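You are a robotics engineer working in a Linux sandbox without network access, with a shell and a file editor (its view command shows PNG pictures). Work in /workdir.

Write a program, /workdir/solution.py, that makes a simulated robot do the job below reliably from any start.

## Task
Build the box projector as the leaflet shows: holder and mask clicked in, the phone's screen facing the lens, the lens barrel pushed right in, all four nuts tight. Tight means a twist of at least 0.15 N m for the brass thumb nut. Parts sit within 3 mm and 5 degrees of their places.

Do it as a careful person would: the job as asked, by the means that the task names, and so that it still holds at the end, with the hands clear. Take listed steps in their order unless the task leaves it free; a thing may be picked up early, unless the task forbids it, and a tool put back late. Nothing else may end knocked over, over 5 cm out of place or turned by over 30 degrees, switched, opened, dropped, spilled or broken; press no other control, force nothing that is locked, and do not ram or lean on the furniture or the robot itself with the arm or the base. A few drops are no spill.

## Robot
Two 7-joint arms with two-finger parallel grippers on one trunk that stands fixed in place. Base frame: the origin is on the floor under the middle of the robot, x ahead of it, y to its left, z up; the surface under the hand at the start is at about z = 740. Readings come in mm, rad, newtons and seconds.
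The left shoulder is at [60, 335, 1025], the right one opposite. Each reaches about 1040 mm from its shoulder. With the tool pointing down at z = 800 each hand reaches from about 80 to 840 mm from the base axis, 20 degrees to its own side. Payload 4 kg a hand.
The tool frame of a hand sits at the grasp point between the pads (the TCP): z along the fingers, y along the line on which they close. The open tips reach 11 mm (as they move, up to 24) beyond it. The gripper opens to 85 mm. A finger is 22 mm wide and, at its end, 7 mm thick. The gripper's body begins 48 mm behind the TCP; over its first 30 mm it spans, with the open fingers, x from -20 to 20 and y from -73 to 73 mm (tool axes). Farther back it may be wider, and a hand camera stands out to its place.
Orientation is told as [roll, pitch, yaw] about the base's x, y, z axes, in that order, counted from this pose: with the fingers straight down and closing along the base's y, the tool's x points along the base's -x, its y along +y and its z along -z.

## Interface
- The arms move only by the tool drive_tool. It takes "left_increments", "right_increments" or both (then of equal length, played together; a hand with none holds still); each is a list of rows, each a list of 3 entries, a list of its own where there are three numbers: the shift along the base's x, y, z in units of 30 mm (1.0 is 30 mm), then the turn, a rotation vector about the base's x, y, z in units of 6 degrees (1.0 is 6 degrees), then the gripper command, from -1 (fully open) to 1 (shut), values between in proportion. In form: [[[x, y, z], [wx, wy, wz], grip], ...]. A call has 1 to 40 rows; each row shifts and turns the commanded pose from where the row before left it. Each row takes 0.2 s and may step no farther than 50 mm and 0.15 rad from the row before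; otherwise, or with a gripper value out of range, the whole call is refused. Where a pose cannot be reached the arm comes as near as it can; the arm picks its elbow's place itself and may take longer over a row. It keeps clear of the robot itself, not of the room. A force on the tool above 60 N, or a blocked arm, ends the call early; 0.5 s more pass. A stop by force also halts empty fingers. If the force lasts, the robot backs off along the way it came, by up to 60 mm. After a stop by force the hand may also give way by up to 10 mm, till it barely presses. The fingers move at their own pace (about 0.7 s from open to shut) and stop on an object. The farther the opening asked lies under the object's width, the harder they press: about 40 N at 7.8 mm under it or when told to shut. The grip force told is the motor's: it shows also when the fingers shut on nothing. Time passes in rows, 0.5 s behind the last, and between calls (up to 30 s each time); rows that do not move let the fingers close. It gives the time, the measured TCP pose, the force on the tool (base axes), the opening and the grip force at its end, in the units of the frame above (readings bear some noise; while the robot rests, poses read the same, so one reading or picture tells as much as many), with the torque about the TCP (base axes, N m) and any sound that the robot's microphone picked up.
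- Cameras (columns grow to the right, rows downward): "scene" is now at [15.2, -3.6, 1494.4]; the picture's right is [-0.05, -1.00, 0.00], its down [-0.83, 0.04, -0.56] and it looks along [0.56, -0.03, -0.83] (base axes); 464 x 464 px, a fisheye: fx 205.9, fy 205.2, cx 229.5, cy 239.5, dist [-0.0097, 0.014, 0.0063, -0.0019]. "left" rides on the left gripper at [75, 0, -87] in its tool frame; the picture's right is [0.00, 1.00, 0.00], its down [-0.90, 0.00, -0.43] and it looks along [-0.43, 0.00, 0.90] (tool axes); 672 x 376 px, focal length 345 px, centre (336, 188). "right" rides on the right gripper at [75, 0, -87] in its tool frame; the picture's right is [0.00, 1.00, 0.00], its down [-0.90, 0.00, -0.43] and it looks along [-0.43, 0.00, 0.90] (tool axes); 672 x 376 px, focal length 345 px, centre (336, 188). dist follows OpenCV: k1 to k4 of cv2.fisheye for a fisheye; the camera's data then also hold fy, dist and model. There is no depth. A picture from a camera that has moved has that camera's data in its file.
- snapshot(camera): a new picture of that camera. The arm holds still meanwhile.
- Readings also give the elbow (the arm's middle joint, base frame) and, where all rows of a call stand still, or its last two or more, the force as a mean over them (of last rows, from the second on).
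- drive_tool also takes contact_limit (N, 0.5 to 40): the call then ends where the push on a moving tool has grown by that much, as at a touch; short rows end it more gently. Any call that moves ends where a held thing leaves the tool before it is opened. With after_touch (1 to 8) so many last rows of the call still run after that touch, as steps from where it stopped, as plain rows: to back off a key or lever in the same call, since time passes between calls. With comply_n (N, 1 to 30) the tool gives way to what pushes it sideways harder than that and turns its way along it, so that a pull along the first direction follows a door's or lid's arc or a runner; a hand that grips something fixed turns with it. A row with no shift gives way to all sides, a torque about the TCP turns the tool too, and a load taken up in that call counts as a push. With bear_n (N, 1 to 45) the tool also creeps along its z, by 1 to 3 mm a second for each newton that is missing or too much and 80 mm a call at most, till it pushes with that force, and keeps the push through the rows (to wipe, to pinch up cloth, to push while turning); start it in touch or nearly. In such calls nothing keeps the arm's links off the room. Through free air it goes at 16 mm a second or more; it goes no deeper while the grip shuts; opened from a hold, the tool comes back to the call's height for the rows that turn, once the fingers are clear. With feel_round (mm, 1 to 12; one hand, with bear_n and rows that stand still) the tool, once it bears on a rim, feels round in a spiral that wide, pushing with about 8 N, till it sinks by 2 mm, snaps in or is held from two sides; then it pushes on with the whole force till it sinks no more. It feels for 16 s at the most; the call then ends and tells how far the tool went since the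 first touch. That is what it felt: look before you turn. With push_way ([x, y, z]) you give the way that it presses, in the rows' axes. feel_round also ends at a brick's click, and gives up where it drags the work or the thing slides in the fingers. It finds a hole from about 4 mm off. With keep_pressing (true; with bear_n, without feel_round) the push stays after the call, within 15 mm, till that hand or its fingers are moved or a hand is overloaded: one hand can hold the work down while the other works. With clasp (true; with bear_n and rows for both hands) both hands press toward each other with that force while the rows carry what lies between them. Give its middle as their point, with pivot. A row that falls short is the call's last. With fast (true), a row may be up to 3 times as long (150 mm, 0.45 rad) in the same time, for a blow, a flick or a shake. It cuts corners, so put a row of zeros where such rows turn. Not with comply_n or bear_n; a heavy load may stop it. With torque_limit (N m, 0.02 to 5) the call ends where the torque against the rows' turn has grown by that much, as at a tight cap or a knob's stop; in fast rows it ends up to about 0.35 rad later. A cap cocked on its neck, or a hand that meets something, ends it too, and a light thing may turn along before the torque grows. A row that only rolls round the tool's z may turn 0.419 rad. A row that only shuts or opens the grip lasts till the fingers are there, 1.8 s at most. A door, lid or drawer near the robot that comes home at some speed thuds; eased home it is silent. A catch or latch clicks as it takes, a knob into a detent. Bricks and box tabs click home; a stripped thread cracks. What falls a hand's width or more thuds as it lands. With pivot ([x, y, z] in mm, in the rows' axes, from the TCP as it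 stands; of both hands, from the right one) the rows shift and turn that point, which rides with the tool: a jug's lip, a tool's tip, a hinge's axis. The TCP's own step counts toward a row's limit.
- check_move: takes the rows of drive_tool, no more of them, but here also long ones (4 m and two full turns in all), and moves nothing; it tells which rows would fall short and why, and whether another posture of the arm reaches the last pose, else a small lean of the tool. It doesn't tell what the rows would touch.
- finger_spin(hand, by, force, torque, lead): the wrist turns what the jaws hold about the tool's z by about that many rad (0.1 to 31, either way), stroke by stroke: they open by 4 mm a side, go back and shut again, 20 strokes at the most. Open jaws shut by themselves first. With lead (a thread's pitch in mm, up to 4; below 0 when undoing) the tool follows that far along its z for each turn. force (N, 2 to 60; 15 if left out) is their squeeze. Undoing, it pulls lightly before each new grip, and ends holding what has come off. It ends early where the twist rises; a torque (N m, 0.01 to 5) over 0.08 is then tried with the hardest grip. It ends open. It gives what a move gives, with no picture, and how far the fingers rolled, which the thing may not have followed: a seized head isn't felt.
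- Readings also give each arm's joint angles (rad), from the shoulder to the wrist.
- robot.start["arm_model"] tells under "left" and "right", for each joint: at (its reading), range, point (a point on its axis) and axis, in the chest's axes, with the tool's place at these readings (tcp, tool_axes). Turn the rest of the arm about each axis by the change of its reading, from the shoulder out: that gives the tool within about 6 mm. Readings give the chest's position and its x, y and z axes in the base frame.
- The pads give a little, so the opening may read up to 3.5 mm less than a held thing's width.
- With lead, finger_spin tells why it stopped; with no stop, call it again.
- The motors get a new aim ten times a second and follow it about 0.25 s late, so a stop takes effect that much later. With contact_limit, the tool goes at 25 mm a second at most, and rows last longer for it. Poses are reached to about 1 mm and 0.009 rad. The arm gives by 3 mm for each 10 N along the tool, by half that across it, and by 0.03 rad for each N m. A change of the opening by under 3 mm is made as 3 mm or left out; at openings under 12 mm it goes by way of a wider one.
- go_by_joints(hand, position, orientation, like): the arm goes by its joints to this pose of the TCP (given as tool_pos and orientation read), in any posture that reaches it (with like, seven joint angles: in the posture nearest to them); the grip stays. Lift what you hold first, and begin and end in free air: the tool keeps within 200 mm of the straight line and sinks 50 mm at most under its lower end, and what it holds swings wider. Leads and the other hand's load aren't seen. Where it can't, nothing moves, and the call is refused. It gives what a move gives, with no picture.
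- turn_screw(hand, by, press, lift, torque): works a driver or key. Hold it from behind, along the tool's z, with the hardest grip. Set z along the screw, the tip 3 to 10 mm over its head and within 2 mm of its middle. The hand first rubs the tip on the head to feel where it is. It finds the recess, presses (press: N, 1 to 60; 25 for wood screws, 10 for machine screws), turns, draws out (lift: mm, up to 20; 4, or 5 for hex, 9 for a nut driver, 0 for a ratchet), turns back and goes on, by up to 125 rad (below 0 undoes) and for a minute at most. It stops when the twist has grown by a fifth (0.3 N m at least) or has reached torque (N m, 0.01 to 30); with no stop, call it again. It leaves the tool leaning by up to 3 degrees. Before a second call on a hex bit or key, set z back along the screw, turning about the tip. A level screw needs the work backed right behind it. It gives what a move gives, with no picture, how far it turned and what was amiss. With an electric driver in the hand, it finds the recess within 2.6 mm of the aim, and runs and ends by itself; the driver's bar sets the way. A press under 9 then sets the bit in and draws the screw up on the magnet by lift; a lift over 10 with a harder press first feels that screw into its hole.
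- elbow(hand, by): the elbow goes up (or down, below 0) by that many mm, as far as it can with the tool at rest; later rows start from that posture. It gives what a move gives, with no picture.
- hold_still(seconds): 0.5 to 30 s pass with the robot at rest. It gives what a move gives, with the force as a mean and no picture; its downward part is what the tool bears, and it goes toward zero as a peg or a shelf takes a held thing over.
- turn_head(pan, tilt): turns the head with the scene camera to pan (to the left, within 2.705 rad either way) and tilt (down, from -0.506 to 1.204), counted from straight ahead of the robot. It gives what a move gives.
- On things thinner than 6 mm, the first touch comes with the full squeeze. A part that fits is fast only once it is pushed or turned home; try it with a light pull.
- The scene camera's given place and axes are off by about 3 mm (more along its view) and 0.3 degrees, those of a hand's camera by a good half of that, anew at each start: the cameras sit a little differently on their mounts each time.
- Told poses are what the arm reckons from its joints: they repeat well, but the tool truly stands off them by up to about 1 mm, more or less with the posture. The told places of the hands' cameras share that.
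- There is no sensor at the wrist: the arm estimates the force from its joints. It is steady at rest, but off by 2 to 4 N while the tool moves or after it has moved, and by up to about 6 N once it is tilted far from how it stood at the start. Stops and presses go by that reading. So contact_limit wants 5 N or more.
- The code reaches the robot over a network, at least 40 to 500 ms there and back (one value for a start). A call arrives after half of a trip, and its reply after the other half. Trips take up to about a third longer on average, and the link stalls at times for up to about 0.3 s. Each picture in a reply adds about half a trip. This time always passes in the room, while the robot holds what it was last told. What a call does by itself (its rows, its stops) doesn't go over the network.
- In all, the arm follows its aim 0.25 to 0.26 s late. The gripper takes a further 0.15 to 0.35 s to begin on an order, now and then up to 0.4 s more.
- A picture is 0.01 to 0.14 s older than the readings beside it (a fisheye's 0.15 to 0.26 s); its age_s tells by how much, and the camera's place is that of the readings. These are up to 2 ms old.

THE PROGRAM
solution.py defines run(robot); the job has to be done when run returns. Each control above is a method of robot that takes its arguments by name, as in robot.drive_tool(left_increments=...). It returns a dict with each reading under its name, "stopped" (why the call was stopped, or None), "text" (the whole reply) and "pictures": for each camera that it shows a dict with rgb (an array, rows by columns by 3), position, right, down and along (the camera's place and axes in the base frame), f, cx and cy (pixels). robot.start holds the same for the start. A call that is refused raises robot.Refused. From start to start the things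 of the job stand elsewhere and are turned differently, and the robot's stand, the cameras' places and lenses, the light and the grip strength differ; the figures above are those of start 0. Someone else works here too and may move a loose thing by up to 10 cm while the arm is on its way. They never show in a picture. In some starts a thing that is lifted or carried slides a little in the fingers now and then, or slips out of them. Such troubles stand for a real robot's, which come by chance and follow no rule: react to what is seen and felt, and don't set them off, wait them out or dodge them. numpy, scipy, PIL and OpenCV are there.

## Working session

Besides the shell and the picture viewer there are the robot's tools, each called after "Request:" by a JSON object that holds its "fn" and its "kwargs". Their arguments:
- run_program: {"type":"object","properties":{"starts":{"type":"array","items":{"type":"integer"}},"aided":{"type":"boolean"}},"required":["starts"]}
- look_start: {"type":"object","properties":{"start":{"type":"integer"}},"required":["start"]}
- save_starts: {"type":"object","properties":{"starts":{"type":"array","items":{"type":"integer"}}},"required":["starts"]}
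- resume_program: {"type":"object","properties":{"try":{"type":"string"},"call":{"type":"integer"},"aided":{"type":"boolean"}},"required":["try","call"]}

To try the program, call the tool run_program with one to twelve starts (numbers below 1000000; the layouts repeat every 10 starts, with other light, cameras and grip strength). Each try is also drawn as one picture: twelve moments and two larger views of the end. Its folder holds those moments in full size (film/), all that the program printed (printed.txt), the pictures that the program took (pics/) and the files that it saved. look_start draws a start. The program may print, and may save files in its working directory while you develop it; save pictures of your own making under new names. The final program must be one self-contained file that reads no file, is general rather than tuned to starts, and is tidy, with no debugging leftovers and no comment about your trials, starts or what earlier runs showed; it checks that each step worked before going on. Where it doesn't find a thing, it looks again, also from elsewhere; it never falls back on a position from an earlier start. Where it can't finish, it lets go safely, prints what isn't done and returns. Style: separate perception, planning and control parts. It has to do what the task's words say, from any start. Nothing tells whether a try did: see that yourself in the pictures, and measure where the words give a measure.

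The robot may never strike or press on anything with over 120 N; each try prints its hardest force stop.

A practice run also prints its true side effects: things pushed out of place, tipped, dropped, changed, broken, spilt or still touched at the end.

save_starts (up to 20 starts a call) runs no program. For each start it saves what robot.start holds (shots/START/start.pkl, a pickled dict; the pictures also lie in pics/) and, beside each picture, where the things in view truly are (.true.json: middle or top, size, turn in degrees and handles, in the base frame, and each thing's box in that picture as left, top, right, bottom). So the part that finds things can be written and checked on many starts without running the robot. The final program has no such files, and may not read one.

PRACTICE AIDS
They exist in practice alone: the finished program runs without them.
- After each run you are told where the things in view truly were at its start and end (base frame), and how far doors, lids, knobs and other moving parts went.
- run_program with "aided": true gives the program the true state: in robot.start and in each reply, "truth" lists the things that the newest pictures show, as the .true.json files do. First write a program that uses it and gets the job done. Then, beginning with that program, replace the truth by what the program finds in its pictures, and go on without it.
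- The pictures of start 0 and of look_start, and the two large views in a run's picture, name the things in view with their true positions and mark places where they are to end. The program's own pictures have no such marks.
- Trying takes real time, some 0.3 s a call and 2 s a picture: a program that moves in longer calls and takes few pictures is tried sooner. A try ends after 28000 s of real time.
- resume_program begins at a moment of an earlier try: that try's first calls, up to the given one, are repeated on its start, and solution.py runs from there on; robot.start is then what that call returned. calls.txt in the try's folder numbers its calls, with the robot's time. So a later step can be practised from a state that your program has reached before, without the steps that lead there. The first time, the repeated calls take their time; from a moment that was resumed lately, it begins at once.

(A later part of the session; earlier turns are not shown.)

```bash
cd /workdir/dev; cat s3_perception*
```

```text
# ======================================================================================
# Perception
# ======================================================================================

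USUAL_WOOD = np.array([200.0, 172.0, 142.0])

# Tests on the logarithms of red over green, blue over green and brightness, each against the base plate's wood.
COLOURS = {
    "teal": lambda red, blue, light: (red < -0.35) & (blue < 0.45),
    "blue": lambda red, blue, light: blue > 0.55,
    "red": lambda red, blue, light: (red > 0.35) & (blue > -0.15),
    "brass": lambda red, blue, light: blue < -0.25,
    "brown": lambda red, blue, light: (red > np.where(light < -1.1, -0.03, 0.05)) & (red < 0.35) & (blue > -0.2),
    "grey": lambda red, blue, light: (np.abs(red + 0.15) < 0.12) & (blue < 0.5),
    "pale": lambda red, blue, light: (np.abs(red + 0.15) < 0.12) & (light > -1.1),
    "black": lambda red, blue, light: (red < 0) & (light < -0.6),
    "dark": lambda red, blue, light: light < -1.0,
}


class View:
    """A picture of a hand's camera. tool: where the hand was; mount: where the camera sits on it."""

    def __init__(self, picture, tool, mount, opening, wood=USUAL_WOOD):
        self.rgb = np.asarray(picture["rgb"], np.uint8)
        self.focal = picture["f"]
        self.centre = np.array([picture["cx"], picture["cy"]]) - 0.5
        self.size = np.array(self.rgb.shape[1::-1])
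        self.tool, self.mount, self.opening, self.wood = tool, mount, opening, wood
        self.blocked = []
        self.smooth = cv2.GaussianBlur(np.sqrt(self.rgb.astype(np.float32) * 255 + 400), (0, 0), 0.7)

    @property
    def camera(self):
        return self.tool @ self.mount

    @property
    def eye(self):
        return self.camera[:3, 3]

    def colours(self):
        logs = np.log((cv2.GaussianBlur(self.rgb.astype(np.float32), (0, 0), 0.8) + 3) / (self.wood + 3))
        tones = logs[..., 0] - logs[..., 1], logs[..., 2] - logs[..., 1], logs.mean(2)
        masks = {name: test(*tones) for name, test in COLOURS.items()}
        masks["brass"] |= (self.rgb[..., :2].min(2) > 250) & (self.rgb[..., 2] < 245)
        return masks

    def edge_maps(self):
        """How clearly an edge runs across each of twelve directions, at each pixel: in full, half and quarter size."""
        slopes = [cv2.Sobel(self.smooth, cv2.CV_32F, *order, scale=1 / 8) for order in ((1, 0), (0, 1))]
        xx, xy, yy = ((slopes[i] * slopes[j]).sum(2) for i, j in ((0, 0), (0, 1), (1, 1)))
        maps = []
        for angle in np.arange(12) * np.pi / 12:
            cos, sin = math.cos(angle), math.sin(angle)
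            across = np.maximum(xx * cos ** 2 + 2 * xy * cos * sin + yy * sin ** 2, 0)
            clear = np.sqrt(across) - 1.5 * np.sqrt(np.maximum(xx + yy - across, 0))
            maps.append(cv2.dilate(np.clip(28 * clear - 28, 0, 255).astype(np.uint8), np.ones((3, 3), np.uint8)))
        sizes = [np.array([cv2.GaussianBlur(m, (0, 0), 0.8) for m in maps])]
        for _ in range(2):
            sizes.append(np.array([cv2.pyrDown(cv2.dilate(m, np.ones((4, 4), np.uint8))) for m in sizes[-1]]))
        return sizes

    def project(self, points, camera=None):
        local = apply(inverse(self.camera if camera is None else camera), points)
        return self.centre + self.focal * local[..., :2] / np.maximum(local[..., 2:], 1.0)

    def rays(self, pixels):
        flat = (np.asarray(pixels, float) - self.centre) / self.focal
        return np.concatenate([flat, np.ones_like(flat[..., :1])], -1) @ self.camera[:3, :3].T

    def on_level(self, pixels, height):
        rays = self.rays(pixels)
        return self.eye + rays * (height - self.eye[2]) / np.minimum(rays[..., 2:], -0.05)

    def inside(self, pixels, border=4):
        return ((pixels > border) & (pixels < self.size - 1 - border)).all(-1)

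    def shows(self, points, screens=()):
        seen = self.inside(self.project(points))
        for solid in (Solid(finger_boxes(round(self.opening)), self.tool), *self.blocked, *screens):
            if seen.any():
                seen[seen] = ~solid.hides(points[seen], self.eye, -1.0)
        return seen

    def at(self, image, points):
        pixels = np.clip(np.round(self.project(points)).astype(int), 0, self.size - 1)
        return image[pixels[..., 1], pixels[..., 0]]

    def sample(self, image, pixels):
        pixels = pixels.astype(np.float32)
        return cv2.remap(image, pixels[..., 0], pixels[..., 1], cv2.INTER_CUBIC, borderMode=cv2.BORDER_REPLICATE)


def camera_axes(picture):
    return Rotation.from_matrix(np.column_stack([picture["right"], picture["down"], picture["along"]])).as_matrix()


def visible_edges(shape, pose, view, screens=()):
    """The shape's edge points in the view: in its own frame, in the picture, and their normals there."""
    edges = shape.edges_from(apply(inverse(pose), view.eye))
    points = apply(pose, edges[:, :3])
    seen = view.shows(points, screens)
    seen[seen] = ~Solid(shape.boxes, pose).hides(points[seen], view.eye)
    edges, points = edges[seen], points[seen]
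    pixels = view.project(points)
    along = view.project(points + edges[:, 3:6] @ pose[:3, :3].T) - pixels
    return edges, pixels, unit(along)[:, ::-1] * (1, -1)


def find_edges(view, pixels, normals, polarity, span):
    """How far along its normal the best edge lies from each pixel, and how strong it is."""
    steps = np.arange(-span - 1, span + 1.01, 0.5)
    line = pixels[:, None] + steps[:, None] * normals[:, None]
    beside = normals[:, None, ::-1] * (1, -1)
    profile = sum(view.sample(view.smooth, line + k * beside) for k in (-1, 0, 1)) / 3
    slope = profile[:, 2:] - profile[:, :-2]
    steps = steps[1:-1]
    strength = np.linalg.norm(slope, axis=2)
    peak = (strength[:, 1:-1] >= strength[:, :-2]) & (strength[:, 1:-1] > strength[:, 2:])
    peak &= slope[:, 1:-1].sum(2) * polarity[:, None] >= 0
    merit = peak * np.sqrt(strength[:, 1:-1]) * np.exp(-0.5 * (steps[1:-1] / span) ** 2)
    best = merit.argmax(1) + 1
    rows = np.arange(len(pixels))
    left, top, right = (strength[rows, best + k] for k in (-1, 0, 1))
    fine = np.clip((left - right) / np.minimum(2 * (left - 2 * top + right), -1e-6), -0.5, 0.5)
    return steps[best] + 0.5 * fine, top * (merit.max(1) > 0)


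@dataclass
class Match:
    """Edge points of a model and the lines in a picture that they should lie on."""
    view: View
    points: np.ndarray
    targets: np.ndarray
    normals: np.ndarray
    weights: np.ndarray

    def errors(self, pose, camera=None):
        return ((self.view.project(apply(pose, self.points), camera) - self.targets) * self.normals).sum(1)


def match_edges(shape, pose, view, span, screens=()):
    edges, pixels, normals = visible_edges(shape, pose, view, screens)
    if len(edges) == 0:
        return Match(view, edges[:, :3], pixels, normals, np.zeros(0))
    offset, strength = find_edges(view, pixels, normals, edges[:, 6], span)
    weights = np.clip((strength - 3.0) / 8.0, 0, 1)
    return Match(view, edges[:, :3], pixels + offset[:, None] * normals, normals, weights)


def solve(errors, weights, spread, start, scale, worth_at_most=60):
    """Robust least squares with a zero-mean prior. Returns the values and their covariance."""
    values = start.copy()
    base = errors(values)
    jacobian = np.column_stack([(errors(values + 0.01 * e) - base) / 0.01 for e in np.eye(len(values))])
    prior = np.diag(1 / np.asarray(spread, float) ** 2)
    worth = weights / (0.3 ** 2 * max(1.0, weights.sum() / worth_at_most))
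    for _ in range(5):
        now = base + jacobian @ (values - start)
        weighted = jacobian.T * (worth / (1 + (now / scale) ** 2) ** 2)
        normal = weighted @ jacobian + prior
        values = values - np.linalg.solve(normal, weighted @ now + prior @ values)
    return values, np.linalg.inv(normal)


@dataclass
class Fit:
    pose: np.ndarray
    quality: float
    count: int
    doubt: np.ndarray


def refine(shape, pose, views, spread, screens=(), axes=np.eye(3), spans=(5, 4, 3, 2, 2), start=None):
    """Fits the shape's edges to the pictures. spread: how far it may shift and turn along the axes."""
    change = np.zeros(6)
    if start is not None:
        change = (difference(start, pose).reshape(2, 3) @ axes).ravel()
    for span in spans:
        matches = [match_edges(shape, nudged(pose, change, axes), view, span, screens) for view in views]
        weights = np.concatenate([m.weights for m in matches])
        if weights.sum() < 6:
            return Fit(pose, 0.0, len(weights), np.asarray(spread, float))

        def errors(values):
            moved = nudged(pose, values, axes)
            return np.concatenate([m.errors(moved) for m in matches])

        change, covariance = solve(errors, weights, spread, change, 0.5 * span)
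    quality = float(np.mean(weights * (np.abs(errors(change)) < 0.9)))
    return Fit(nudged(pose, change, axes), quality, len(weights), np.sqrt(np.diag(covariance)))


def calibrate(views):
    """From views of the base plate: the camera's true mount, and the plate's pose in the views' frame."""
    fits = [refine(BASE, np.eye(4), [view], (6, 6, 6, 0.3, 0.3, 1), spans=(9, 6, 4, 3, 2, 2)) for view in views]
    matches = [match_edges(BASE, fit.pose, view, 2) for fit, view in zip(fits, views) if fit.quality > 0.5]
    if len(matches) < 3:
        raise Trouble("the base plate is not seen well enough")
    mount = views[0].mount

    def errors(values):
        camera, plate = mount @ nudged(np.eye(4), values[:6]), nudged(np.eye(4), values[6:12])
        return np.concatenate([m.errors(shifted(plate, shift), m.view.tool @ camera)
                               for m, shift in zip(matches, values[12:].reshape(-1, 3))])

    spread = np.r_[1.5, 1.5, 2, 0.2, 0.2, 0.2, 9, 9, 9, 0.03, 0.03, 2, np.full(3 * len(matches), 0.35)]
    weights = np.concatenate([m.weights for m in matches])
    values = np.zeros(len(spread))
    for scale in (20, 3, 1):
        values, _ = solve(errors, weights, spread, values, scale, 400)
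    return mount @ nudged(np.eye(4), values[:6]), nudged(np.eye(4), values[6:12])


def search(shape, poses, views, ways, reach, screens=(), step=1.0, count=3):
    """Slides each pose along two ways, and returns those that fit the edges best, the best first."""
    steps = [np.arange(-(r // step), r // step + 1) * step for r in np.broadcast_to(reach, 2)]
    scores = np.zeros((len(poses), *map(len, steps)), np.float32)
    sketch = np.vstack([apply(pose, shape.edges[::12, :3]) for pose in poses[::1 + len(poses) // 8]])
    views = [view for view in views if view.shows(sketch).any()]
    nearby = [[solid for solid in screens if solid.hides(sketch, view.eye, -3.0).any()] for view in views]
    for score, pose in zip(scores, poses):
        total = 10
        for view, solids in zip(views, nearby):
            edges, pixels, normals = visible_edges(shape, pose, view, solids)
            thin = slice(None, None, 1 + len(edges) // 250)
            points, pixels, normals = apply(pose, edges[thin, :3]), pixels[thin], normals[thin]
            moves = [((view.project(points + way) - pixels)[:, None] * s[:, None]).astype(np.float32) for way, s in zip(ways, steps)]
            places = (pixels.astype(np.float32) + 0.5)[:, None, None] + moves[0][:, :, None] + moves[1][:, None]
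            places = np.clip(places.astype(int), 0, view.size - 1)
            bins = np.round(np.arctan2(normals[:, 1], normals[:, 0]) * 12 / np.pi).astype(int) % 12
            score += view.edge_maps[0][bins[:, None, None], places[..., 1], places[..., 0]].sum(0)
            total += len(points)
        score /= 255 * total
    peaks = np.argwhere(scores == ndimage.maximum_filter(scores, (3, 5, 5)))
    peaks = peaks[np.argsort(-scores[tuple(peaks.T)])[:count]]
    return [shifted(poses[k], steps[0][i] * ways[0] + steps[1][j] * ways[1]) for k, i, j in peaks]


def locate(shape, pose, views, spread, screens=(), axes=np.eye(3), reach=12.0, swing=(0,)):
    """Finds a shape near its pose: first shifted along the first two axes and swung about the third, then finely."""
    poses = [turned(pose, turn(axes[:, 2], angle)) for angle in swing]
    starts = [pose, *search(shape, poses, views, axes.T[:2], reach, screens)]
    fits = [refine(shape, start, views, spread, screens, axes, (3, 3, 2, 2)) for start in starts]
    return max(fits, key=lambda fit: fit.quality - min(0.012 * sum(apart(fit.pose, pose)), 0.1))


def colour_share(shape, pose, views, screens=()):
    """How much of the shape's painted surface that is in view has the right colour."""
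    right = total = 0.0
    for view, (colour, patches) in itertools.product(views, shape.paint.items()):
        points = apply(pose, patches[:, :3])
        facing = (patches[:, 3:] @ pose[:3, :3].T * unit(view.eye - points)).sum(1)
        points, facing = points[facing > 0.1], facing[facing > 0.1]
        facing = facing * (view.shows(points, screens) & ~Solid(shape.boxes, pose).hides(points, view.eye))
        right += facing @ view.at(view.colours[colour], points)
        total += facing.sum()
    return (right + 1) / (total + 2)


def wood_colour(views):
    """The colour of the bare base plate."""
    points = faces([box((-45, 0), 110, (-1, 0))])[:, :3]
    return np.median(np.vstack([view.at(view.rgb, points[view.shows(points)]) for view in views]), axis=0)


def find_base(view, height):
    """The pose of the base plate, whose top is at about that height, or None. It is known by its red arrow."""
    _, _, stats, centres = cv2.connectedComponentsWithStats(view.colours["red"].astype(np.uint8))
    best = Fit(None, 0.45, 0, None)
    for pixels, centre in zip(stats[1:, cv2.CC_STAT_AREA], centres[1:]):
        arrow = view.on_level(centre, height)
        if 150 < pixels * (np.linalg.norm(arrow - view.eye) / view.focal) ** 2 < 800:
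            poses = [pose_of(arrow, turn(Z, yaw)) @ pose_of((-60, 0, 0)) for yaw in range(0, 360, 2)]
            for start in search(BASE, poses, [view], (X, Y), 6, step=1.5):
                fit = refine(BASE, start, [view], (8, 8, 8, 0.3, 0.3, 2), spans=(7, 5, 3, 2, 2))
                if fit.quality > best.quality and fit.count > 150:
                    best = fit
    return best.pose


def sunk(corners):
    """How far the lowest of the corners lies under the floor."""
    return (floor_at(corners) - corners[..., 2]).max(-1)


def judged(kind, fit, views, screens):
    """The fit with its quality lowered where the colours are wrong, little of the part is seen, or it cannot lie so."""
    share = colour_share(kind.shape, fit.pose, views, screens)
    possible = np.clip(1.2 - sunk(apply(fit.pose, kind.shape.corners)) / 10, 0.75, 1)
    return dataclasses.replace(fit, quality=fit.quality * min(share / 0.7, 1) * min(fit.count / 50, 1) * possible)


def laid_flat(shape, pose):
    """The pose without its lean, on the floor."""
    upmost = np.abs(pose[2, :3]).argmax()
< truncated lines 301-308 >
...(kind, refine(kind.shape, pose, views, (2, 0.1, 0.1, 0.05, 0.7, 0.7), screens, pose[:3, :3]), views, screens)
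    return judged(kind, refine(kind.shape, pose, views, (3, 3, 0.4, 0.3, 0.3, 5), screens, spans=(4, 3, 2, 2)), views, screens)


def settle(kind, pose, views, screens):
    """The fit of a part near the pose. It is taken to lie flat unless the pictures speak against it."""
    free = judged(kind, refine(kind.shape, pose, views, (3, 3, 3, 6, 6, 6), screens, spans=(4, 3, 2, 2)), views, screens)
    fits = [dataclasses.replace(free, quality=0.88 * free.quality)]
    level = laid_flat(kind.shape, free.pose)
    if apart(level, free.pose)[0] < 5 and apart(level, free.pose)[1] < 15:
        fits.append(keep_level(kind, level, views, screens))
    return max(fits, key=lambda fit: fit.quality)


def swing_step(shape, axis):
    """The turn about an axis of the part that moves its outline by a few millimetres."""
    return min(math.degrees(3.5 / np.linalg.norm(np.cross(shape.corners, axis), axis=1).max()), 8)


def find_again(kind, pose, views, screens):
    """The best fit of a part that may lie a little beside its known pose."""
    fits = [keep_level(kind, pose, views, screens)]
    if fits[0].quality < 0.7 and not kind.racked(pose):
        swings = (0,) if apart(kind.nearest_alike(turned(pose, turn(Z, 30)), pose), pose)[1] < 10 else range(-3, 4)
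        poses = [turned(pose, turn(Z, k * swing_step(kind.shape, pose[2, :3]))) for k in swings]
        fits += [keep_level(kind, start, views, screens) for start in search(kind.shape, poses, views, (X, Y), 12, screens)]
    return max(fits, key=lambda fit: fit.quality + 0.05 * (fit is fits[0]))


def find_seated(kind, pose, views, screens):
    """The fit of a part that should sit at the pose. It is taken to do so unless the pictures speak against it."""
    fits = [refine(kind.shape, pose, views, np.full(6, 0.4), screens, spans=(3, 2, 2)),
            locate(kind.shape, pose, views, np.full(6, 2.0), screens, reach=6)]
    return max(fits, key=lambda fit: fit.quality + 0.12 * (fit is fits[0]))


def between_pads(hold, planned):
    """The hold without those changes from the planned one that flat pads do not allow."""
    slip = difference(inverse(hold) @ planned, np.eye(4))
    return planned @ inverse(nudged(np.eye(4), slip * (1, 0, 1, 0, 1, 0)))


def find_in_hand(kind, pose, tool, views, screens):
    """The fit of a held part, which may have slid and swung between the pads."""
    axes, fits = tool[:3, [2, 0, 1]], []
    step = min(math.degrees(3.0 / np.linalg.norm(kind.shape.corners, axis=1).max()), 8)
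    for reach, swing in ((8, 4), (24, 40)):
        angles = np.arange(-math.ceil(swing / step), math.ceil(swing / step) + 1) * step
        fits.append(locate(kind.shape, pose, views, (3, 3, 0.6, 0.3, 0.3, 3), screens, axes, reach, angles))
        if fits[-1].quality > 0.66:
            break
    return max(fits, key=lambda fit: fit.quality + 0.05 * (fit is fits[0]))


class Aspects:
    """What a shape shows toward each of many directions: some points of its edges and of its paint, and how much of each."""

    DIRECTIONS, EDGES, PATCHES = 300, 40, 24

    def __init__(self, shape):
        height = 1 - (2 * np.arange(self.DIRECTIONS) + 1) / self.DIRECTIONS
        angle = np.arange(self.DIRECTIONS) * np.pi * (3 - math.sqrt(5))
        self.directions = np.c_[np.sqrt(1 - height ** 2) * np.cos(angle), np.sqrt(1 - height ** 2) * np.sin(angle), height]
        solid = Solid(shape.boxes, np.eye(4))
        patches = np.vstack([np.c_[points, np.full(len(points), k)] for k, points in enumerate(shape.paint.values())])
        points, paints, amounts = [], [], []
        for direction in self.directions:
            eye = 350 * direction
            edges = shape.edges_from(eye)
            lengths = np.linalg.norm(np.cross(edges[:, 3:6], direction), axis=1) * ~solid.hides(edges[:, :3], eye)
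            areas = np.maximum(patches[:, 3:6] @ direction, 0) * ~solid.hides(patches[:, :3], eye)
            edges, painted = edges[self.draw(lengths, self.EDGES)], patches[self.draw(areas, self.PATCHES)]
            points.append(np.vstack([edges[:, :3], painted[:, :3], edges[:, :3] + edges[:, 3:6]]))
            paints.append(painted[:, 6])
            amounts.append((lengths.sum(), areas.sum()))
        self.points, self.paints, self.amounts = np.float32(points), np.int32(paints), amounts / np.max(amounts, axis=0)

    @staticmethod
    def draw(weights, count):
        total = np.cumsum(weights)
        return np.searchsorted(total, (np.arange(count) + 0.5) / count * total[-1])


aspects_of = functools.cache(Aspects)


class Evidence:
    """What a view says for and against a part. Its colour counts only where the known things behind it lack that colour."""

    def __init__(self, view, shape, ground, things):
        self.view, self.aspects = view, aspects_of(shape)
        width, height = view.size // 4
        rays = view.rays(np.indices((width, height)).T.reshape(-1, 2) * 4 + 1.5)
        things = [Solid(finger_boxes(round(view.opening)), view.tool), *things]
        depths = np.array([solid.entries(view.eye, rays) + 6 for solid in ground] + [solid.entries(view.eye, rays, -2) for solid in things])
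        self.depth = depths.min(0).reshape(height, width)
        behind = np.where(self.depth.ravel() < np.inf, depths.argmin(0), len(depths))
        odds = []
        for colour in shape.paint:
            mask = view.colours[colour].astype(np.float32)
            usual = np.bincount(behind, mask[1::4, 1::4].ravel()) / np.maximum(np.bincount(behind), 1)
            usual = cv2.resize(np.clip(usual, 0.1, 0.85)[behind].reshape(height, width), mask.shape[::-1])
            odds.append(np.float32(mask * np.log(0.85 / usual) + (1 - mask) * np.log(0.15 / (1 - usual))) / 2)
        self.odds = [np.array(odds)]
        for _ in range(2):
            self.odds.append(np.array([cv2.pyrDown(image) for image in self.odds[-1]]))

    def pixels(self, points):
        """For points in the camera's frame: their columns and rows, and whether they are in plain sight."""
        view = self.view
        places = (np.float32(view.centre + 0.5) + np.float32(view.focal) * points[..., :2] / np.maximum(points[..., 2:], 1))
        columns, rows = (np.clip(places[..., k], 0, view.size[k] - 1).astype(np.int32) for k in (0, 1))
        inside = (columns > 0) & (rows > 0) & (columns < view.size[0] - 1) & (rows < view.size[1] - 1)
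        return places, columns, rows, inside & (points[..., 2] < self.depth[rows >> 2, columns >> 2])

    def colour_at(self, points):
        _, columns, rows, seen = self.pixels(apply(inverse(self.view.camera), points))
        return self.odds[1][:, rows >> 1, columns >> 1].max(0) * seen, seen

    def support(self, poses, coarse):
        """How much the picture, shrunk by half so many times, speaks for each of the poses."""
        aspects, support = self.aspects, np.zeros(len(poses))
        near = self.view.inside(self.view.project(poses[:, :3, 3]), -30)
        local = np.float32(inverse(self.view.camera) @ poses[near])
        axes, places = local[:, :3, :3], local[:, None, :3, 3]
        facing = ((places @ axes)[:, 0] @ aspects.directions.T).argmin(1)
        places, columns, rows, seen = self.pixels(aspects.points[facing] @ axes.swapaxes(1, 2) + places)
        edge, patch = slice(aspects.EDGES), slice(aspects.EDGES, aspects.EDGES + aspects.PATCHES)
        line = places[:, -aspects.EDGES:] - places[:, edge]
        bins = np.round(np.arctan2(-line[..., 0], line[..., 1]) * (12 / np.pi)).astype(np.int32) % 12
        edges = self.view.edge_maps[coarse][bins, rows[:, edge] >> coarse, columns[:, edge] >> coarse] / np.float32(255)
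        colours = self.odds[coarse][aspects.paints[facing], rows[:, patch] >> coarse, columns[:, patch] >> coarse]
        means = np.c_[((edges - 0.3) * seen[:, edge]).mean(1), (colours * seen[:, patch]).mean(1)]
        support[near] = (means * aspects.amounts[facing]) @ (1.5, 1.0)
        return support


def first_guesses(shape, evidence, screens, area, random):
    """Poses in all attitudes, on the floor or on top of things, most of them where the pictures show the part's colour."""
    cells = np.mgrid[area[0, 0]:area[1, 0]:6, area[0, 1]:area[1, 1]:6, 0:1].reshape(3, -1).T
    above = 1e4 * Z
    tops = np.max([above[2] * (1 - solid.entries(above, cells - above)) for solid in screens] + [floor_at(cells)], axis=0)
    weights = np.zeros(len(cells))
    for height in (5, 20, 40):
        odds, seen = np.sum([view.colour_at(cells + (tops + height)[:, None] * Z) for view in evidence], axis=0)
        weights = np.maximum(weights, (np.maximum(odds / (seen + 0.5) + 0.2, 0.03) * (seen > 0)) ** 2)
    count = int(np.clip(40 * weights.sum(), 5000, 20000))
    picks = random.choice(len(cells), count, p=(weights + 1e-9) / (weights + 1e-9).sum())
    angles = random.integers(4, size=(count, 2)) * 90.0
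    angles[np.arange(count), random.integers(2, size=count)] += random.uniform(-45, 45, count) * (random.random(count) < 0.5)
    poses = np.tile(np.eye(4), (count, 1, 1))
    poses[:, :3, :3] = Rotation.from_euler("xyz", np.c_[angles, random.uniform(0, 360, count)], degrees=True).as_matrix()
    poses[:, :2, 3] = cells[picks, :2] + random.uniform(-3, 3, (count, 2))
    poses[:, 2, 3] = np.where(random.random(count) < 0.3, tops[picks], floor_at(cells[picks])) - (poses[:, 2, :3] @ shape.corners.T).min(1)
    return poses


def best_of_each_place(poses, scores, count, each):
    """The indices of the best poses, but of no more than so many from one place."""
    kept, places = [], collections.Counter()
    for k in np.argsort(-scores)[:40 * count]:
        place = tuple(poses[k, :2, 3] // 30)
        places[place] += 1
        if places[place] <= each:
            kept.append(k)
    return kept[:count]


def jostled(shape, poses, step, random):
    """The poses after random moves that shift the shape's outline by about a step."""
    radii = [np.linalg.norm(np.cross(shape.corners, axis), axis=1).max() for axis in np.eye(3)]
    moves = random.normal(0, step, (len(poses), 6)) * (random.random((len(poses), 6)) < 0.45)
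    poses = poses.copy()
    poses[:, :3, 3] += moves[:, :3]
    poses[:, :3, :3] = poses[:, :3, :3] @ Rotation.from_rotvec(moves[:, 3:] / radii).as_matrix()
    poses[:, 2, 3] += np.maximum(sunk(shape.corners @ poses[:, :3, :3].swapaxes(1, 2) + poses[:, None, :3, 3]) - 2, 0)
    return poses


def climb(shape, poses, evidence, random):
    """Improves the poses by ever smaller random moves, and keeps ever fewer of them. Returns the good ones, the best first."""
    for coarse, step, count in ((2, 12, 240), (2, 7, 160), (1, 5, 120), (1, 3, 80), (0, 2, 50), (0, 1, 30)):
        scores = sum(view.support(poses, coarse) for view in evidence)
        kept = best_of_each_place(poses, scores, count, 2 + count // 12)
        poses, scores = poses[kept], scores[kept]
        for _ in range(5):
            tries = jostled(shape, np.repeat(poses, 8, axis=0), step, random)
            results = sum(view.support(tries, coarse) for view in evidence).reshape(-1, 8)
            better = results.max(1) > scores
            poses[better] = tries[np.arange(len(poses)) * 8 + results.argmax(1)][better]
            scores = np.maximum(scores, results.max(1))
    note("  climbed", [(poses[k, :3, 3].round().tolist(), round(scores[k], 2)) for k in best_of_each_place(poses, scores, 5, 1)])  #DEV
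    return [poses[k] for k in np.argsort(-scores) if scores[k] > 0.55 * scores.max()]


def lookalikes(shape, pose):
    """The poses in which the part would fill much the same room and show the same colours, but another way round."""
    middle, size = next(iter(shape.paint.values()))[:, :3].mean(0), np.ptp(shape.corners, axis=0)
    turns = [axes for axes in Rotation.create_group("O").as_matrix() if np.allclose(np.abs(axes) @ size, size, rtol=0.25)]
    return [pose @ pose_of(middle - axes @ middle, axes) for axes in turns]


def polish(kind, fit, views, screens, random):
    """Tries poses around a fit that does not convince."""
    for _ in range(20):
        if not 0.3 < fit.quality < 0.7:
            break
        start = jostled(kind.shape, fit.pose[None], 5, random)[0]
        fit = max(fit, settle(kind, start, views, screens), key=lambda fit: fit.quality)
    return fit


def detect(kind, wanted, views, ground, things, area, hints, random):
    """The poses of up to so many parts of a kind, other than the things that are known: at the hints, or anywhere in the area."""
    shape, found = kind.shape, []
    size = np.ptp(shape.corners, axis=0).max()

    def differs(pose, others, shift, angle=360):
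        gaps = (apart(kind.nearest_alike(pose, other), other) for other in others)
        return all(gap[0] > shift or gap[1] > angle for gap in gaps)

    def is_free(pose):
        rivals = [solid.pose for solid in (*things, *found) if solid.extent.max() < 0.7 * size]
        return differs(pose, rivals, 10) and all(Solid(shape.boxes, pose).gap(other, np.eye(4)[None]) > -3 for other in found)

    def candidates(screens):
        evidence = [Evidence(view, shape, ground, [*things, *found]) for view in views]
        tried, level = [], []
        for pose in climb(shape, first_guesses(shape, evidence, screens, area, random), evidence, random):
            if len(tried) < 3 + 4 * wanted and is_free(pose):
                for variant in lookalikes(shape, pose) if differs(pose, tried, 20) else [pose]:
                    flat = laid_flat(shape, variant)
                    tried += [variant] if differs(variant, tried, 4, 12) else []
                    level += [flat] if differs(flat, level, 10, 20) and not differs(flat, [variant], 15, 30) else []
        return [settle(kind, pose, views, screens) for pose in tried] + [find_again(kind, pose, views, screens) for pose in level]

    fits = [fit(kind, pose, views, ground + things) for pose in hints for fit in (keep_level, settle)]
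    levels = [0.62, 0.52, 0.4]
    while levels and len(found) < wanted:
        screens, best = [*ground, *things, *found], []
        fits += candidates(screens)
        note("  fits", [(f.pose[:3, 3].round().tolist(), round(f.quality, 2)) for f in sorted(fits, key=lambda fit: -fit.quality)[:8]])  #DEV
        for fit in sorted(fits, key=lambda fit: -fit.quality):
            if len(best) + len(found) < wanted and is_free(fit.pose) and differs(fit.pose, [other.pose for other in best], 19):
                best.append(polish(kind, fit, views, screens, random))
        fits += best
        good = [fit for fit in best if fit.quality > levels[0] and is_free(fit.pose)]
        levels = levels if good else levels[1:]
        for fit in good:
            if is_free(fit.pose):
                note("detected", kind.name, fit.pose[:3, 3], fit.pose[2, :3], "q %.2f" % fit.quality, fit.count)  #DEV
                found.append(Solid(shape.boxes, fit.pose))
    return [solid.pose for solid in found]
```

```bash
cd /workdir/dev; sed -n 296,312p s3_perception.py; cat s4_planning.py
```

```text
def laid_flat(shape, pose):
    """The pose without its lean, on the floor."""
    upmost = np.abs(pose[2, :3]).argmax()
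    axes = Rotation.align_vectors([Z], [pose[:3, upmost] * np.sign(pose[2, upmost])])[0].as_matrix() @ pose[:3, :3]
    return pose_of((*pose[:2, 3], floor_at(pose[:3, 3]) - (shape.corners @ axes[2]).min()), axes)


def keep_level(kind, pose, views, screens):
    """The fit of a part that keeps the height and lean of the pose, or stands in its rack."""
    if kind.racked(pose):
        return judged(kind, refine(kind.shape, pose, views, (2, 0.1, 0.1, 0.05, 0.7, 0.7), screens, pose[:3, :3]), views, screens)
    return judged(kind, refine(kind.shape, pose, views, (3, 3, 0.4, 0.3, 0.3, 5), screens, spans=(4, 3, 2, 2)), views, screens)


def settle(kind, pose, views, screens):


# ======================================================================================
# Planning (in the frame of the base plate)
# ======================================================================================

SAFE_HEIGHT = 114.0
LEAST_GAP = 1.2
ARMS_APART = 110.0


class Kinematics:
    """An arm's joints. frame: the pose of the base plate as this arm reckons it; shunned: tool poses that have failed."""

    EASY = np.array([-0.4, 0.55, -1.0, 1.45, 0.45, 1.45, 0.0])
    ELBOWS = (-1.0, -0.6, -1.4, -0.2, 0.3)
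    WRIST = 309.6
    LONGEST = 733.0

    def __init__(self, model, chest, tool):
        self.frame = np.eye(4)
        self.shunned = []
        self.zero, self.limits, self.tool = np.array(model["at"]), np.array(model["range"]), tool
        self.points = apply(chest, model["point"])
        self.axes = unit(np.array(model["axis"]) @ chest[:3, :3].T)
        self.twists = np.zeros((7, 4, 4))
        self.twists[:, :3, :3] = np.cross(np.eye(3), self.axes[:, None])
        self.twists[:, :3, 3] = np.cross(self.points, self.axes)

    @property
    def shoulder(self):
        return apply(inverse(self.frame), self.points[1])

    def links(self, angles):
        change = (angles - self.zero)[..., None, None]
        turns = np.eye(4) + np.sin(change) * self.twists + (1 - np.cos(change)) * (self.twists @ self.twists)
        return np.stack(list(itertools.accumulate(turns.swapaxes(0, 1), np.matmul, initial=np.tile(inverse(self.frame), (len(angles), 1, 1)))), 1)

    def forward(self, angles):
        return self.links(np.atleast_2d(angles))[:, -1] @ self.tool

    def skeleton(self, angles):
        """Points along the upper arm and the forearm, for all the postures."""
        links = self.links(np.atleast_2d(angles))
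        shoulder, elbow, wrist = (links[:, k, :3] @ np.r_[self.points[k], 1] for k in (1, 3, 5))
        return np.r_[np.linspace(shoulder, elbow, 9), np.linspace(elbow, wrist, 8)].reshape(-1, 3)

    def solve(self, poses, seeds):
        """Joint angles for the poses, with the third joint as in the seeds; NaN where there are none."""
        angles = seeds.copy()
        marks = np.array([[0, 0, 0, 1], [0, 0, -self.WRIST, 1]]).T
        wanted, free = (poses @ marks)[:, :3].swapaxes(1, 2), [0, 1, 3, 4, 5]
        for _ in range(30):
            links = self.links(angles)
            now = (links[:, -1] @ self.tool @ marks)[:, :3].swapaxes(1, 2)
            error = (wanted - now).reshape(-1, 6, 1)
            if np.abs(error).max() < 0.05:
                break
            axes = (links[:, :7, :3, :3] @ self.axes[..., None])[:, free][..., 0]
            points = ((links[:, :7, :3, :3] @ self.points[..., None])[..., 0] + links[:, :7, :3, 3])[:, free]
            slopes = np.cross(axes[:, :, None], now[:, None] - points[:, :, None]).reshape(-1, 5, 6)
            step = np.linalg.solve(slopes @ slopes.swapaxes(1, 2) + 60 * np.eye(5), slopes @ error)[..., 0]
            angles[:, free] += step / np.maximum(np.abs(step).max(1, keepdims=True) / 0.4, 1)
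            angles[:, 3] = np.maximum(angles[:, 3], 0.05)
        rest = (self.forward(angles).swapaxes(1, 2) @ poses)[:, :2, 0]
        angles[:, 6] += np.arctan2(rest[:, 1], rest[:, 0]) * np.sign(self.axes[6] @ self.tool[:3, 2])
        angles = (angles + np.pi) % (2 * np.pi) - np.pi
        angles[np.abs(error).max((1, 2)) > 0.5] = np.nan
        return angles

    def strain(self, angles):
        """How awkward each posture is; infinite at a joint's end."""
        room = np.minimum(angles - self.limits[:, 0], self.limits[:, 1] - angles)
        strain = (np.maximum(0.4 - room, 0) ** 2).sum(-1) / 0.15 ** 2 + 0.15 * ((angles - self.EASY) ** 2).sum(-1)
        return np.where(room.min(-1) > 0.08, strain, np.inf)

    def posture(self, poses):
        """The strain and the joint angles of the easiest way to pass through all the poses without a flip."""
        seeds = np.tile(self.EASY, (len(self.ELBOWS), len(poses), 1))
        seeds[..., 2] = np.array(self.ELBOWS)[:, None]
        angles = self.solve(np.tile(poses, (len(seeds), 1, 1)), seeds.reshape(-1, 7)).reshape(seeds.shape)
        strain = np.where(np.ptp(angles, axis=1).max(1) < 1.6, self.strain(angles).max(1), np.inf)
        return strain.min(), angles[strain.argmin()]

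    def span(self, poses):
        """From the shoulder to the wrist."""
        return np.linalg.norm(poses[..., :3, 3] - self.WRIST * poses[..., :3, 2] - self.shoulder, axis=-1)

    def rough_cost(self, poses, tilt_limit):
        """A quick judgement of tool poses: upright, camera on top and well within reach is best."""
        tilt = np.degrees(np.arccos(np.clip(-poses[..., 2, 2], -1, 1)))
        span = self.span(poses)
        cost = (tilt / 25) ** 2 + 2 * np.maximum(-poses[..., 2, 0], 0) + (np.maximum(span - 660, 0) / 35) ** 2
        for failed in self.shunned:
            near = np.linalg.norm(poses[..., :3, 3] - failed[:3, 3], axis=-1) < 40
            cost = cost + 6 * near * ((poses[..., :3, :3] * failed[:3, :3]).sum((-1, -2)) > 2.9)
        return np.where((tilt <= tilt_limit) & (span < self.LONGEST) & (span > 290), cost, np.inf)


@dataclass(eq=False)
class Grasp:
    """hold: the tool's pose in the part's frame."""
    hold: np.ndarray
    width: float
    cost: float
    edgewise: bool


@functools.cache
def grasps_of(kind):
    grasps = []
    for grip in kind.grips:
        closing = np.eye(3)[grip.axis]
        first = -Z if grip.axis != 2 else X
        for sign, angle, bite in itertools.product((1, -1), np.arange(0, 360, 7.5), grip.bites):
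            fingers = turn(closing, angle) @ first
            axes = np.column_stack([np.cross(sign * closing, fingers), sign * closing, fingers])
            hold = pose_of(grip.point + fingers * (bite - tip_reach(grip.width)), axes)
            if hand_solid(round(grip.width) + 4).gap(Solid(kind.shape.boxes, np.eye(4)), hold[None]) > 1.5:
                grasps.append(Grasp(hold, grip.width, grip.cost + 0.3 * (max(grip.bites) - bite), grip.edgewise))
    return grasps


@functools.cache
def hand_solid(opening):
    return Solid(hand_boxes(opening), np.eye(4))


def crowding(solids, poses, obstacles, least=LEAST_GAP):
    """The cost of carrying solids through tool poses close to the obstacles; infinite if they would touch."""
    cost = 0.0
    for obstacle in obstacles:
        gap = min(solid.gap(obstacle, poses, 9.0) for solid in solids)
        if gap < least:
            return np.inf
        cost += ((9.0 - gap) / 4) ** 2
    return cost


def way_out(arm, tool, steps, hand, load, obstacles):
    """The cost and poses of a way to free air. It begins with one of the steps, on which the load may rub."""
    inward = unit((arm.shoulder - tool[:3, 3]) * (1, 1, 0))
    for rank, step in enumerate(steps):
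        clear = shifted(tool, step)
        cost = rank + crowding([hand], along([tool, clear]), obstacles) if arm.span(clear) < arm.LONGEST else np.inf
        rise = max(SAFE_HEIGHT - min(solid.corners(clear)[:, 2].min() for solid in (hand, *load)), 0)
        for back in (0, 20, 50, 100) if cost < np.inf else ():
            top = shifted(clear, rise * Z + back * inward)
            if arm.span(top) < max(arm.span(clear), arm.LONGEST - 15):
                more = crowding([hand, *load], along([clear, top], 12), obstacles)
                if more < np.inf:
                    return cost + 0.3 * more + back / 50, [tool, clear, top]
    return np.inf, []


def empty_way(arm, tool, opening, obstacles):
    fingers = tool[:3, 2]
    return way_out(arm, tool, (-70 * fingers, 45 * Z - 25 * fingers, 70 * Z, -35 * fingers), hand_solid(opening), [], obstacles)


@dataclass
class Station:
    """Where a hand takes or leaves a part, with its ways from there to free air, empty and laden."""
    cost: float
    pose: np.ndarray = None
    opening: float = 0.0
    empty: list = None
    laden: list = None


def station(arm, kind, grasp, pose, steps, margins, obstacles):
    tool = pose @ grasp.hold
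    shut = hand_solid(round(grasp.width))
    if crowding([shut], tool[None], obstacles) == np.inf:
        return Station(np.inf)
    best = Station(np.inf)
    for margin in margins:
        opening = min(round(grasp.width + margin), FULL_OPENING)
        cost, way = empty_way(arm, tool, opening, [*obstacles, Solid(kind.shape.boxes, pose)])
        if cost < best.cost:
            best = Station(cost, pose, opening, way)
    if best.cost < np.inf:
        cost, best.laden = way_out(arm, tool, steps, shut, [Solid(kind.shape.boxes, inverse(grasp.hold))], obstacles)
        best.cost += cost
    if best.cost < np.inf:
        best.cost += arm.posture(np.array(best.empty + best.laden[1:]))[0]
    return best


@dataclass
class Carry:
    """One pick and place. It ends in a seat, or in the air, where the other hand takes over with its onward carry."""
    cost: float
    arm: Kinematics
    grasp: Grasp
    pick: Station
    place: Station
    seat: Seat = None
    onward: "Carry" = None


class Stations:
    """The poses in which a part could be taken or left, judged for each grasp only when asked for."""

    def __init__(self, arm, kind, poses, extra, steps, tilt, margins, obstacles):
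        self.grasps = grasps_of(kind)
        self.judge = lambda g, k: station(arm, kind, self.grasps[g], poses[k], steps, margins, obstacles)
        holds = np.array([grasp.hold for grasp in self.grasps])
        self.rough = arm.rough_cost(poses[None] @ holds[:, None], tilt) + extra

    def best(self, g, limit, tries=8):
        best = Station(np.inf)
        for k in np.argsort(self.rough[g])[:tries]:
            if self.rough[g, k] >= min(best.cost, limit):
                break
            found = self.judge(g, k)
            found.cost += self.rough[g, k]
            best = min(best, found, key=lambda s: s.cost)
        return best

    def cheapest(self, count, limit=60.0):
        """So many grasps that work, each with its best station."""
        order = np.argsort([grasp.cost + rough.min() for grasp, rough in zip(self.grasps, self.rough)])
        options = ((self.grasps[g], self.best(g, limit)) for g in order)
        return list(itertools.islice((option for option in options if option[1].cost < limit), count))


def pick_stations(arm, kind, pose, obstacles):
    """At a cost, the closing jaws may lean a part toward the arm, which brings it within reach."""
    across = np.cross(Z, arm.shoulder - pose[:3, 3]) @ pose[:3, :3]
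    hinge = pose[:3, np.abs(across).argmax()] * np.sign(across[np.abs(across).argmax()])
    if kind.racked(pose):
        foot = np.r_[pose[:2, 3], apply(pose, kind.shape.corners)[:, 2].min()]
        leaned = {0: pose, 3: turned(pose, turn(hinge, 2), foot)}
    else:
        leaned = {0: pose, 6: turned(pose, turn(hinge, 5)), 14: turned(pose, turn(hinge, 10))}
    poses = np.vstack([kind.alike(pose) for pose in leaned.values()])
    extra = np.repeat(list(leaned), len(kind.symmetries))
    return Stations(arm, kind, poses, extra, freeing_steps(kind, pose), 75, (24, 16, 10), obstacles)


def place_stations(arm, seat, obstacles):
    poses = seat.kind.alike(seat.pose)
    return Stations(arm, seat.kind, poses, 0.0, [(seat.depth + 14) * seat.way], seat.tilt, (16, 10), obstacles)


def best_carry(arms, pose, seat, obstacles, limit=60.0, good=1.5):
    """The cheapest way for one of the arms to bring a part from its pose to the seat, or None."""
    kind = seat.kind
    grasps = grasps_of(kind)
    own = np.array([grasp.cost for grasp in grasps])
    options = []
    for arm in arms:
        picks, places = pick_stations(arm, kind, pose, obstacles), place_stations(arm, seat, obstacles)
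        bounds = own + picks.rough.min(1) + places.rough.min(1)
        options += [(bounds[g], g, arm, picks, places) for g in np.nonzero(bounds < limit)[0]]
    best, left = None, 12
    for bound, g, arm, picks, places in sorted(options, key=lambda option: option[0]):
        if bound + good * (best is not None) >= limit or left == 0:
            break
        left -= best is not None
        pick = picks.best(g, limit - own[g] - places.rough[g].min())
        place = places.best(g, limit - own[g] - pick.cost)
        if own[g] + pick.cost + place.cost < limit:
            limit = own[g] + pick.cost + place.cost
            best = Carry(limit, arm, grasps[g], pick, place, seat)
    return best


def resting_seats(kind, rest, obstacles):
    """Free spots on the table in front of the base plate, where both arms reach."""
    lowest = (corners_of(kind.shape.boxes) @ rest.T)[:, 2].min()
    radius = np.linalg.norm(corners_of(kind.shape.boxes) @ rest.T * (1, 1, 0), axis=1).max()
    room = Solid([box(2 * radius + 70, 2 * radius + 70, (TABLE_TOP + 4, 100))], np.eye(4))
    spots = [(x, -145 - radius - back, 0) for back in (0, 60) for x in (0, -90, 90, -180, 180)]
    spots = [spot for spot in spots if all(room.gap(o, pose_of(spot)[None]) > 0 for o in obstacles)]
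    return [Seat(kind, pose_of((*spot[:2], TABLE_TOP - lowest), turn(Z, yaw) @ rest)) for spot in spots[:2] for yaw in (0, 90, 45, 135)]


def plan_regrasp(arms, pose, seat, obstacles, rests=None):
    """The first of the carries that lead to the seat by way of new grasps on the table, or None."""
    rests = seat.kind.rests if rests is None else rests
    for rank, rest in enumerate(rests):
        for stop in resting_seats(seat.kind, rest, obstacles):
            first = best_carry(arms, pose, stop, obstacles)
            if first and (best_carry(arms, stop.pose, seat, obstacles) or plan_regrasp(arms, stop.pose, seat, obstacles, rests[:rank])):
                return first
    return None


def in_the_air(grasp, pose):
    """The station at which a hand gives or takes a part in free air."""
    tool = pose @ grasp.hold
    clear = shifted(tool, -70 * tool[:3, 2])
    return Station(0.0, pose, min(round(grasp.width + 24), FULL_OPENING), [tool, clear, clear], [tool] * 3)


def meeting(kind, giver, given, taker, taken):
    """The stations of both hands for a handover between these grasps, in front of the base plate; or None."""
    stations = [in_the_air(grasp, np.eye(4)) for grasp in (given, taken)]
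    for still, moving in (stations, stations[::-1]):
        if crowding([hand_solid(moving.opening)], along(moving.empty[:2]), [Solid(hand_boxes(still.opening), still.empty[0])], 7) == np.inf:
            return None
    line = (taken.hold - given.hold) @ (0, 0, -Kinematics.WRIST, 1)
    onto = Rotation.align_vectors([taker.shoulder - giver.shoulder], [line[:3]])[0].as_matrix()
    spot = np.r_[(taker.shoulder + giver.shoulder)[0] / 2, -150, SAFE_HEIGHT + np.linalg.norm(kind.shape.corners, axis=1).max()]
    poses = np.array([pose_of(spot, turn(Z, yaw) @ turn(X, roll) @ onto) for yaw in (0, -30, 30) for roll in range(0, 360, 15)])
    costs = giver.rough_cost(poses @ given.hold, 100) + taker.rough_cost(poses @ taken.hold, 100)
    for pose in poses[np.argsort(costs)[:min(8, np.isfinite(costs).sum())]]:
        stations = [in_the_air(grasp, pose) for grasp in (given, taken)]
        if all(arm.posture(np.array(station.empty[:2]))[0] < 8 for arm, station in zip((giver, taker), stations)):
            return stations
    return None


def plan_handover(arms, pose, seat, obstacles):
    """A carry for one arm from the pose to the other hand, with that hand's onward carry to the seat; or None."""
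    kind, options = seat.kind, []
    for giver, taker in itertools.permutations(arms):
        picks = pick_stations(giver, kind, pose, obstacles).cheapest(16)
        places = place_stations(taker, seat, obstacles).cheapest(30) if picks else []
        options += [(given.cost + pick.cost + taken.cost + place.cost, giver, given, pick, taker, taken, place)
                    for given, pick in picks for taken, place in places]
    for cost, giver, given, pick, taker, taken, place in sorted(options, key=lambda option: option[0]):
        for same in kind.alike(np.eye(4)):
            turned_grasp = dataclasses.replace(taken, hold=same @ taken.hold)
            stations = meeting(kind, giver, given, taker, turned_grasp)
            if stations is not None:
                place = dataclasses.replace(place, pose=place.pose @ inverse(same))
                return Carry(cost, giver, given, pick, stations[0], onward=Carry(cost, taker, turned_grasp, stations[1], place, seat))
    return None


def joint_route(arm, start, end, solids, obstacles, other_skeleton):
    """Postures to go through, from start to end, such that the solids on the tool and the two arms keep clear."""
    least = min(ARMS_APART, cdist(arm.skeleton(start), other_skeleton).min() - 5)

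    def drawn_back(share, up, inward):
        angles = start + share * (end - start)
        pose = arm.forward(angles)[0]
        shift = up * Z + inward * unit((arm.shoulder - pose[:3, 3]) * (1, 1, 0))
        return arm.solve(shifted(pose, shift)[None], angles[None])[0]

    def passable(a, b):
        postures = np.linspace(a, b, 5 + int(np.abs(b - a).max() / 0.05))
        poses = arm.forward(postures)
        places = poses[:, :3, 3]
        bow = np.linalg.norm(places - np.linspace(places[0], places[-1], len(places)), axis=1).max()
        return (bow < 160 and places[:, 2].min() > places[[0, -1], 2].min() - 35
                and crowding(solids, poses, obstacles, 8.9) < np.inf and cdist(arm.skeleton(postures), other_skeleton).min() > least)

    detours = ((0, 0), (50, 0), (100, 0), (30, 90), (160, 0), (100, 100), (50, 180))
    for shares, detour in [((), ()), *itertools.product(((0.5,), (0.25, 0.75), (0,), (1,), (0, 0.5, 1)), detours)]:
        stops = [start, *(drawn_back(share, *detour) for share in shares), end]
        if np.isfinite(stops).all() and all(passable(a, b) for a, b in zip(stops, stops[1:])):
            return stops[1:]
    raise Trouble("no free way for the arm")


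def viewpoint(target, distance, heading, tilt):
    """The tool pose from which the camera looks at the target; it stands out from the hand toward the heading."""
    axes = tool_axes(heading + 180, tilt)
    return pose_of(target - axes @ (CAMERA_AT + distance * CAMERA_ALONG), axes)


def sight_of(shape, pose, eye, screens):
    """How well an eye tells shifts of the shape: the information that its edges give, as a 3 x 3 matrix."""
    edges = shape.edges_from(apply(inverse(pose), eye))
    points = apply(pose, edges[:, :3])
    seen = ~np.any([solid.hides(points, eye) for solid in (Solid(shape.boxes, pose), *screens)], axis=0)
    rays = points[seen] - eye
    normals = np.cross(edges[seen, 3:6] @ pose[:3, :3].T, unit(rays))
    weights = np.linalg.norm(normals, axis=1) ** 2 / (1 + seen.sum() / 100)
    return (normals.T * weights * (300 / np.linalg.norm(rays, axis=1)) ** 2) @ normals


def lookouts(arm, worker, carry, obstacles):
    """Poses for the free hand, the best first: they show what the working hand's camera cannot tell."""
    shape, place, hand = carry.seat.kind.shape, carry.place, hand_solid(FULL_OPENING)
    busy = hand_solid(place.opening)
    swept = [*along(place.empty[::-1]), *along(place.laden)]
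    if carry.seat.thread:
        swept += [turned(place.laden[0], turn(Z, angle)) for angle in range(0, 360, 15)]
    skeleton = worker.skeleton(worker.posture(np.array(place.empty + place.laden[1:]))[1])
    moments = []
    for working in place.laden[:2]:
        pose = working @ inverse(carry.grasp.hold)
        own = sight_of(shape, pose, apply(working, CAMERA_AT), [Solid(finger_boxes(round(carry.grasp.width)), working), *obstacles])
        moments.append((pose, 0.05 * own + 0.5 * np.eye(3), [Solid(busy.boxes, working), *obstacles]))
    rated = []
    for distance, heading in itertools.product((320, 380), range(0, 360, 15)):
        tool = viewpoint(np.r_[place.pose[:2, 3] / 2, 70], distance, heading, -38)
        if arm.span(tool) > arm.LONGEST - 15 or crowding([hand], tool[None], obstacles, 8.9) == np.inf:
            continue
        strain, angles = arm.posture(tool[None])
        if strain == np.inf or cdist(arm.skeleton(angles), skeleton).min() < ARMS_APART + 25:
            continue
        if busy.gap(Solid(hand.boxes, tool), np.array(swept), 30.0) < 30:
            continue
        doubt = sum(np.trace(np.linalg.inv(own + sight_of(shape, pose, apply(tool, CAMERA_AT), screens))) for pose, own, screens in moments)
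        rated.append((doubt * (1 + strain / 16), tool))
    return [tool for _, tool in sorted(rated, key=lambda rating: rating[0])]


def heading_of(direction):
    return math.degrees(math.atan2(direction[1], direction[0]))
```

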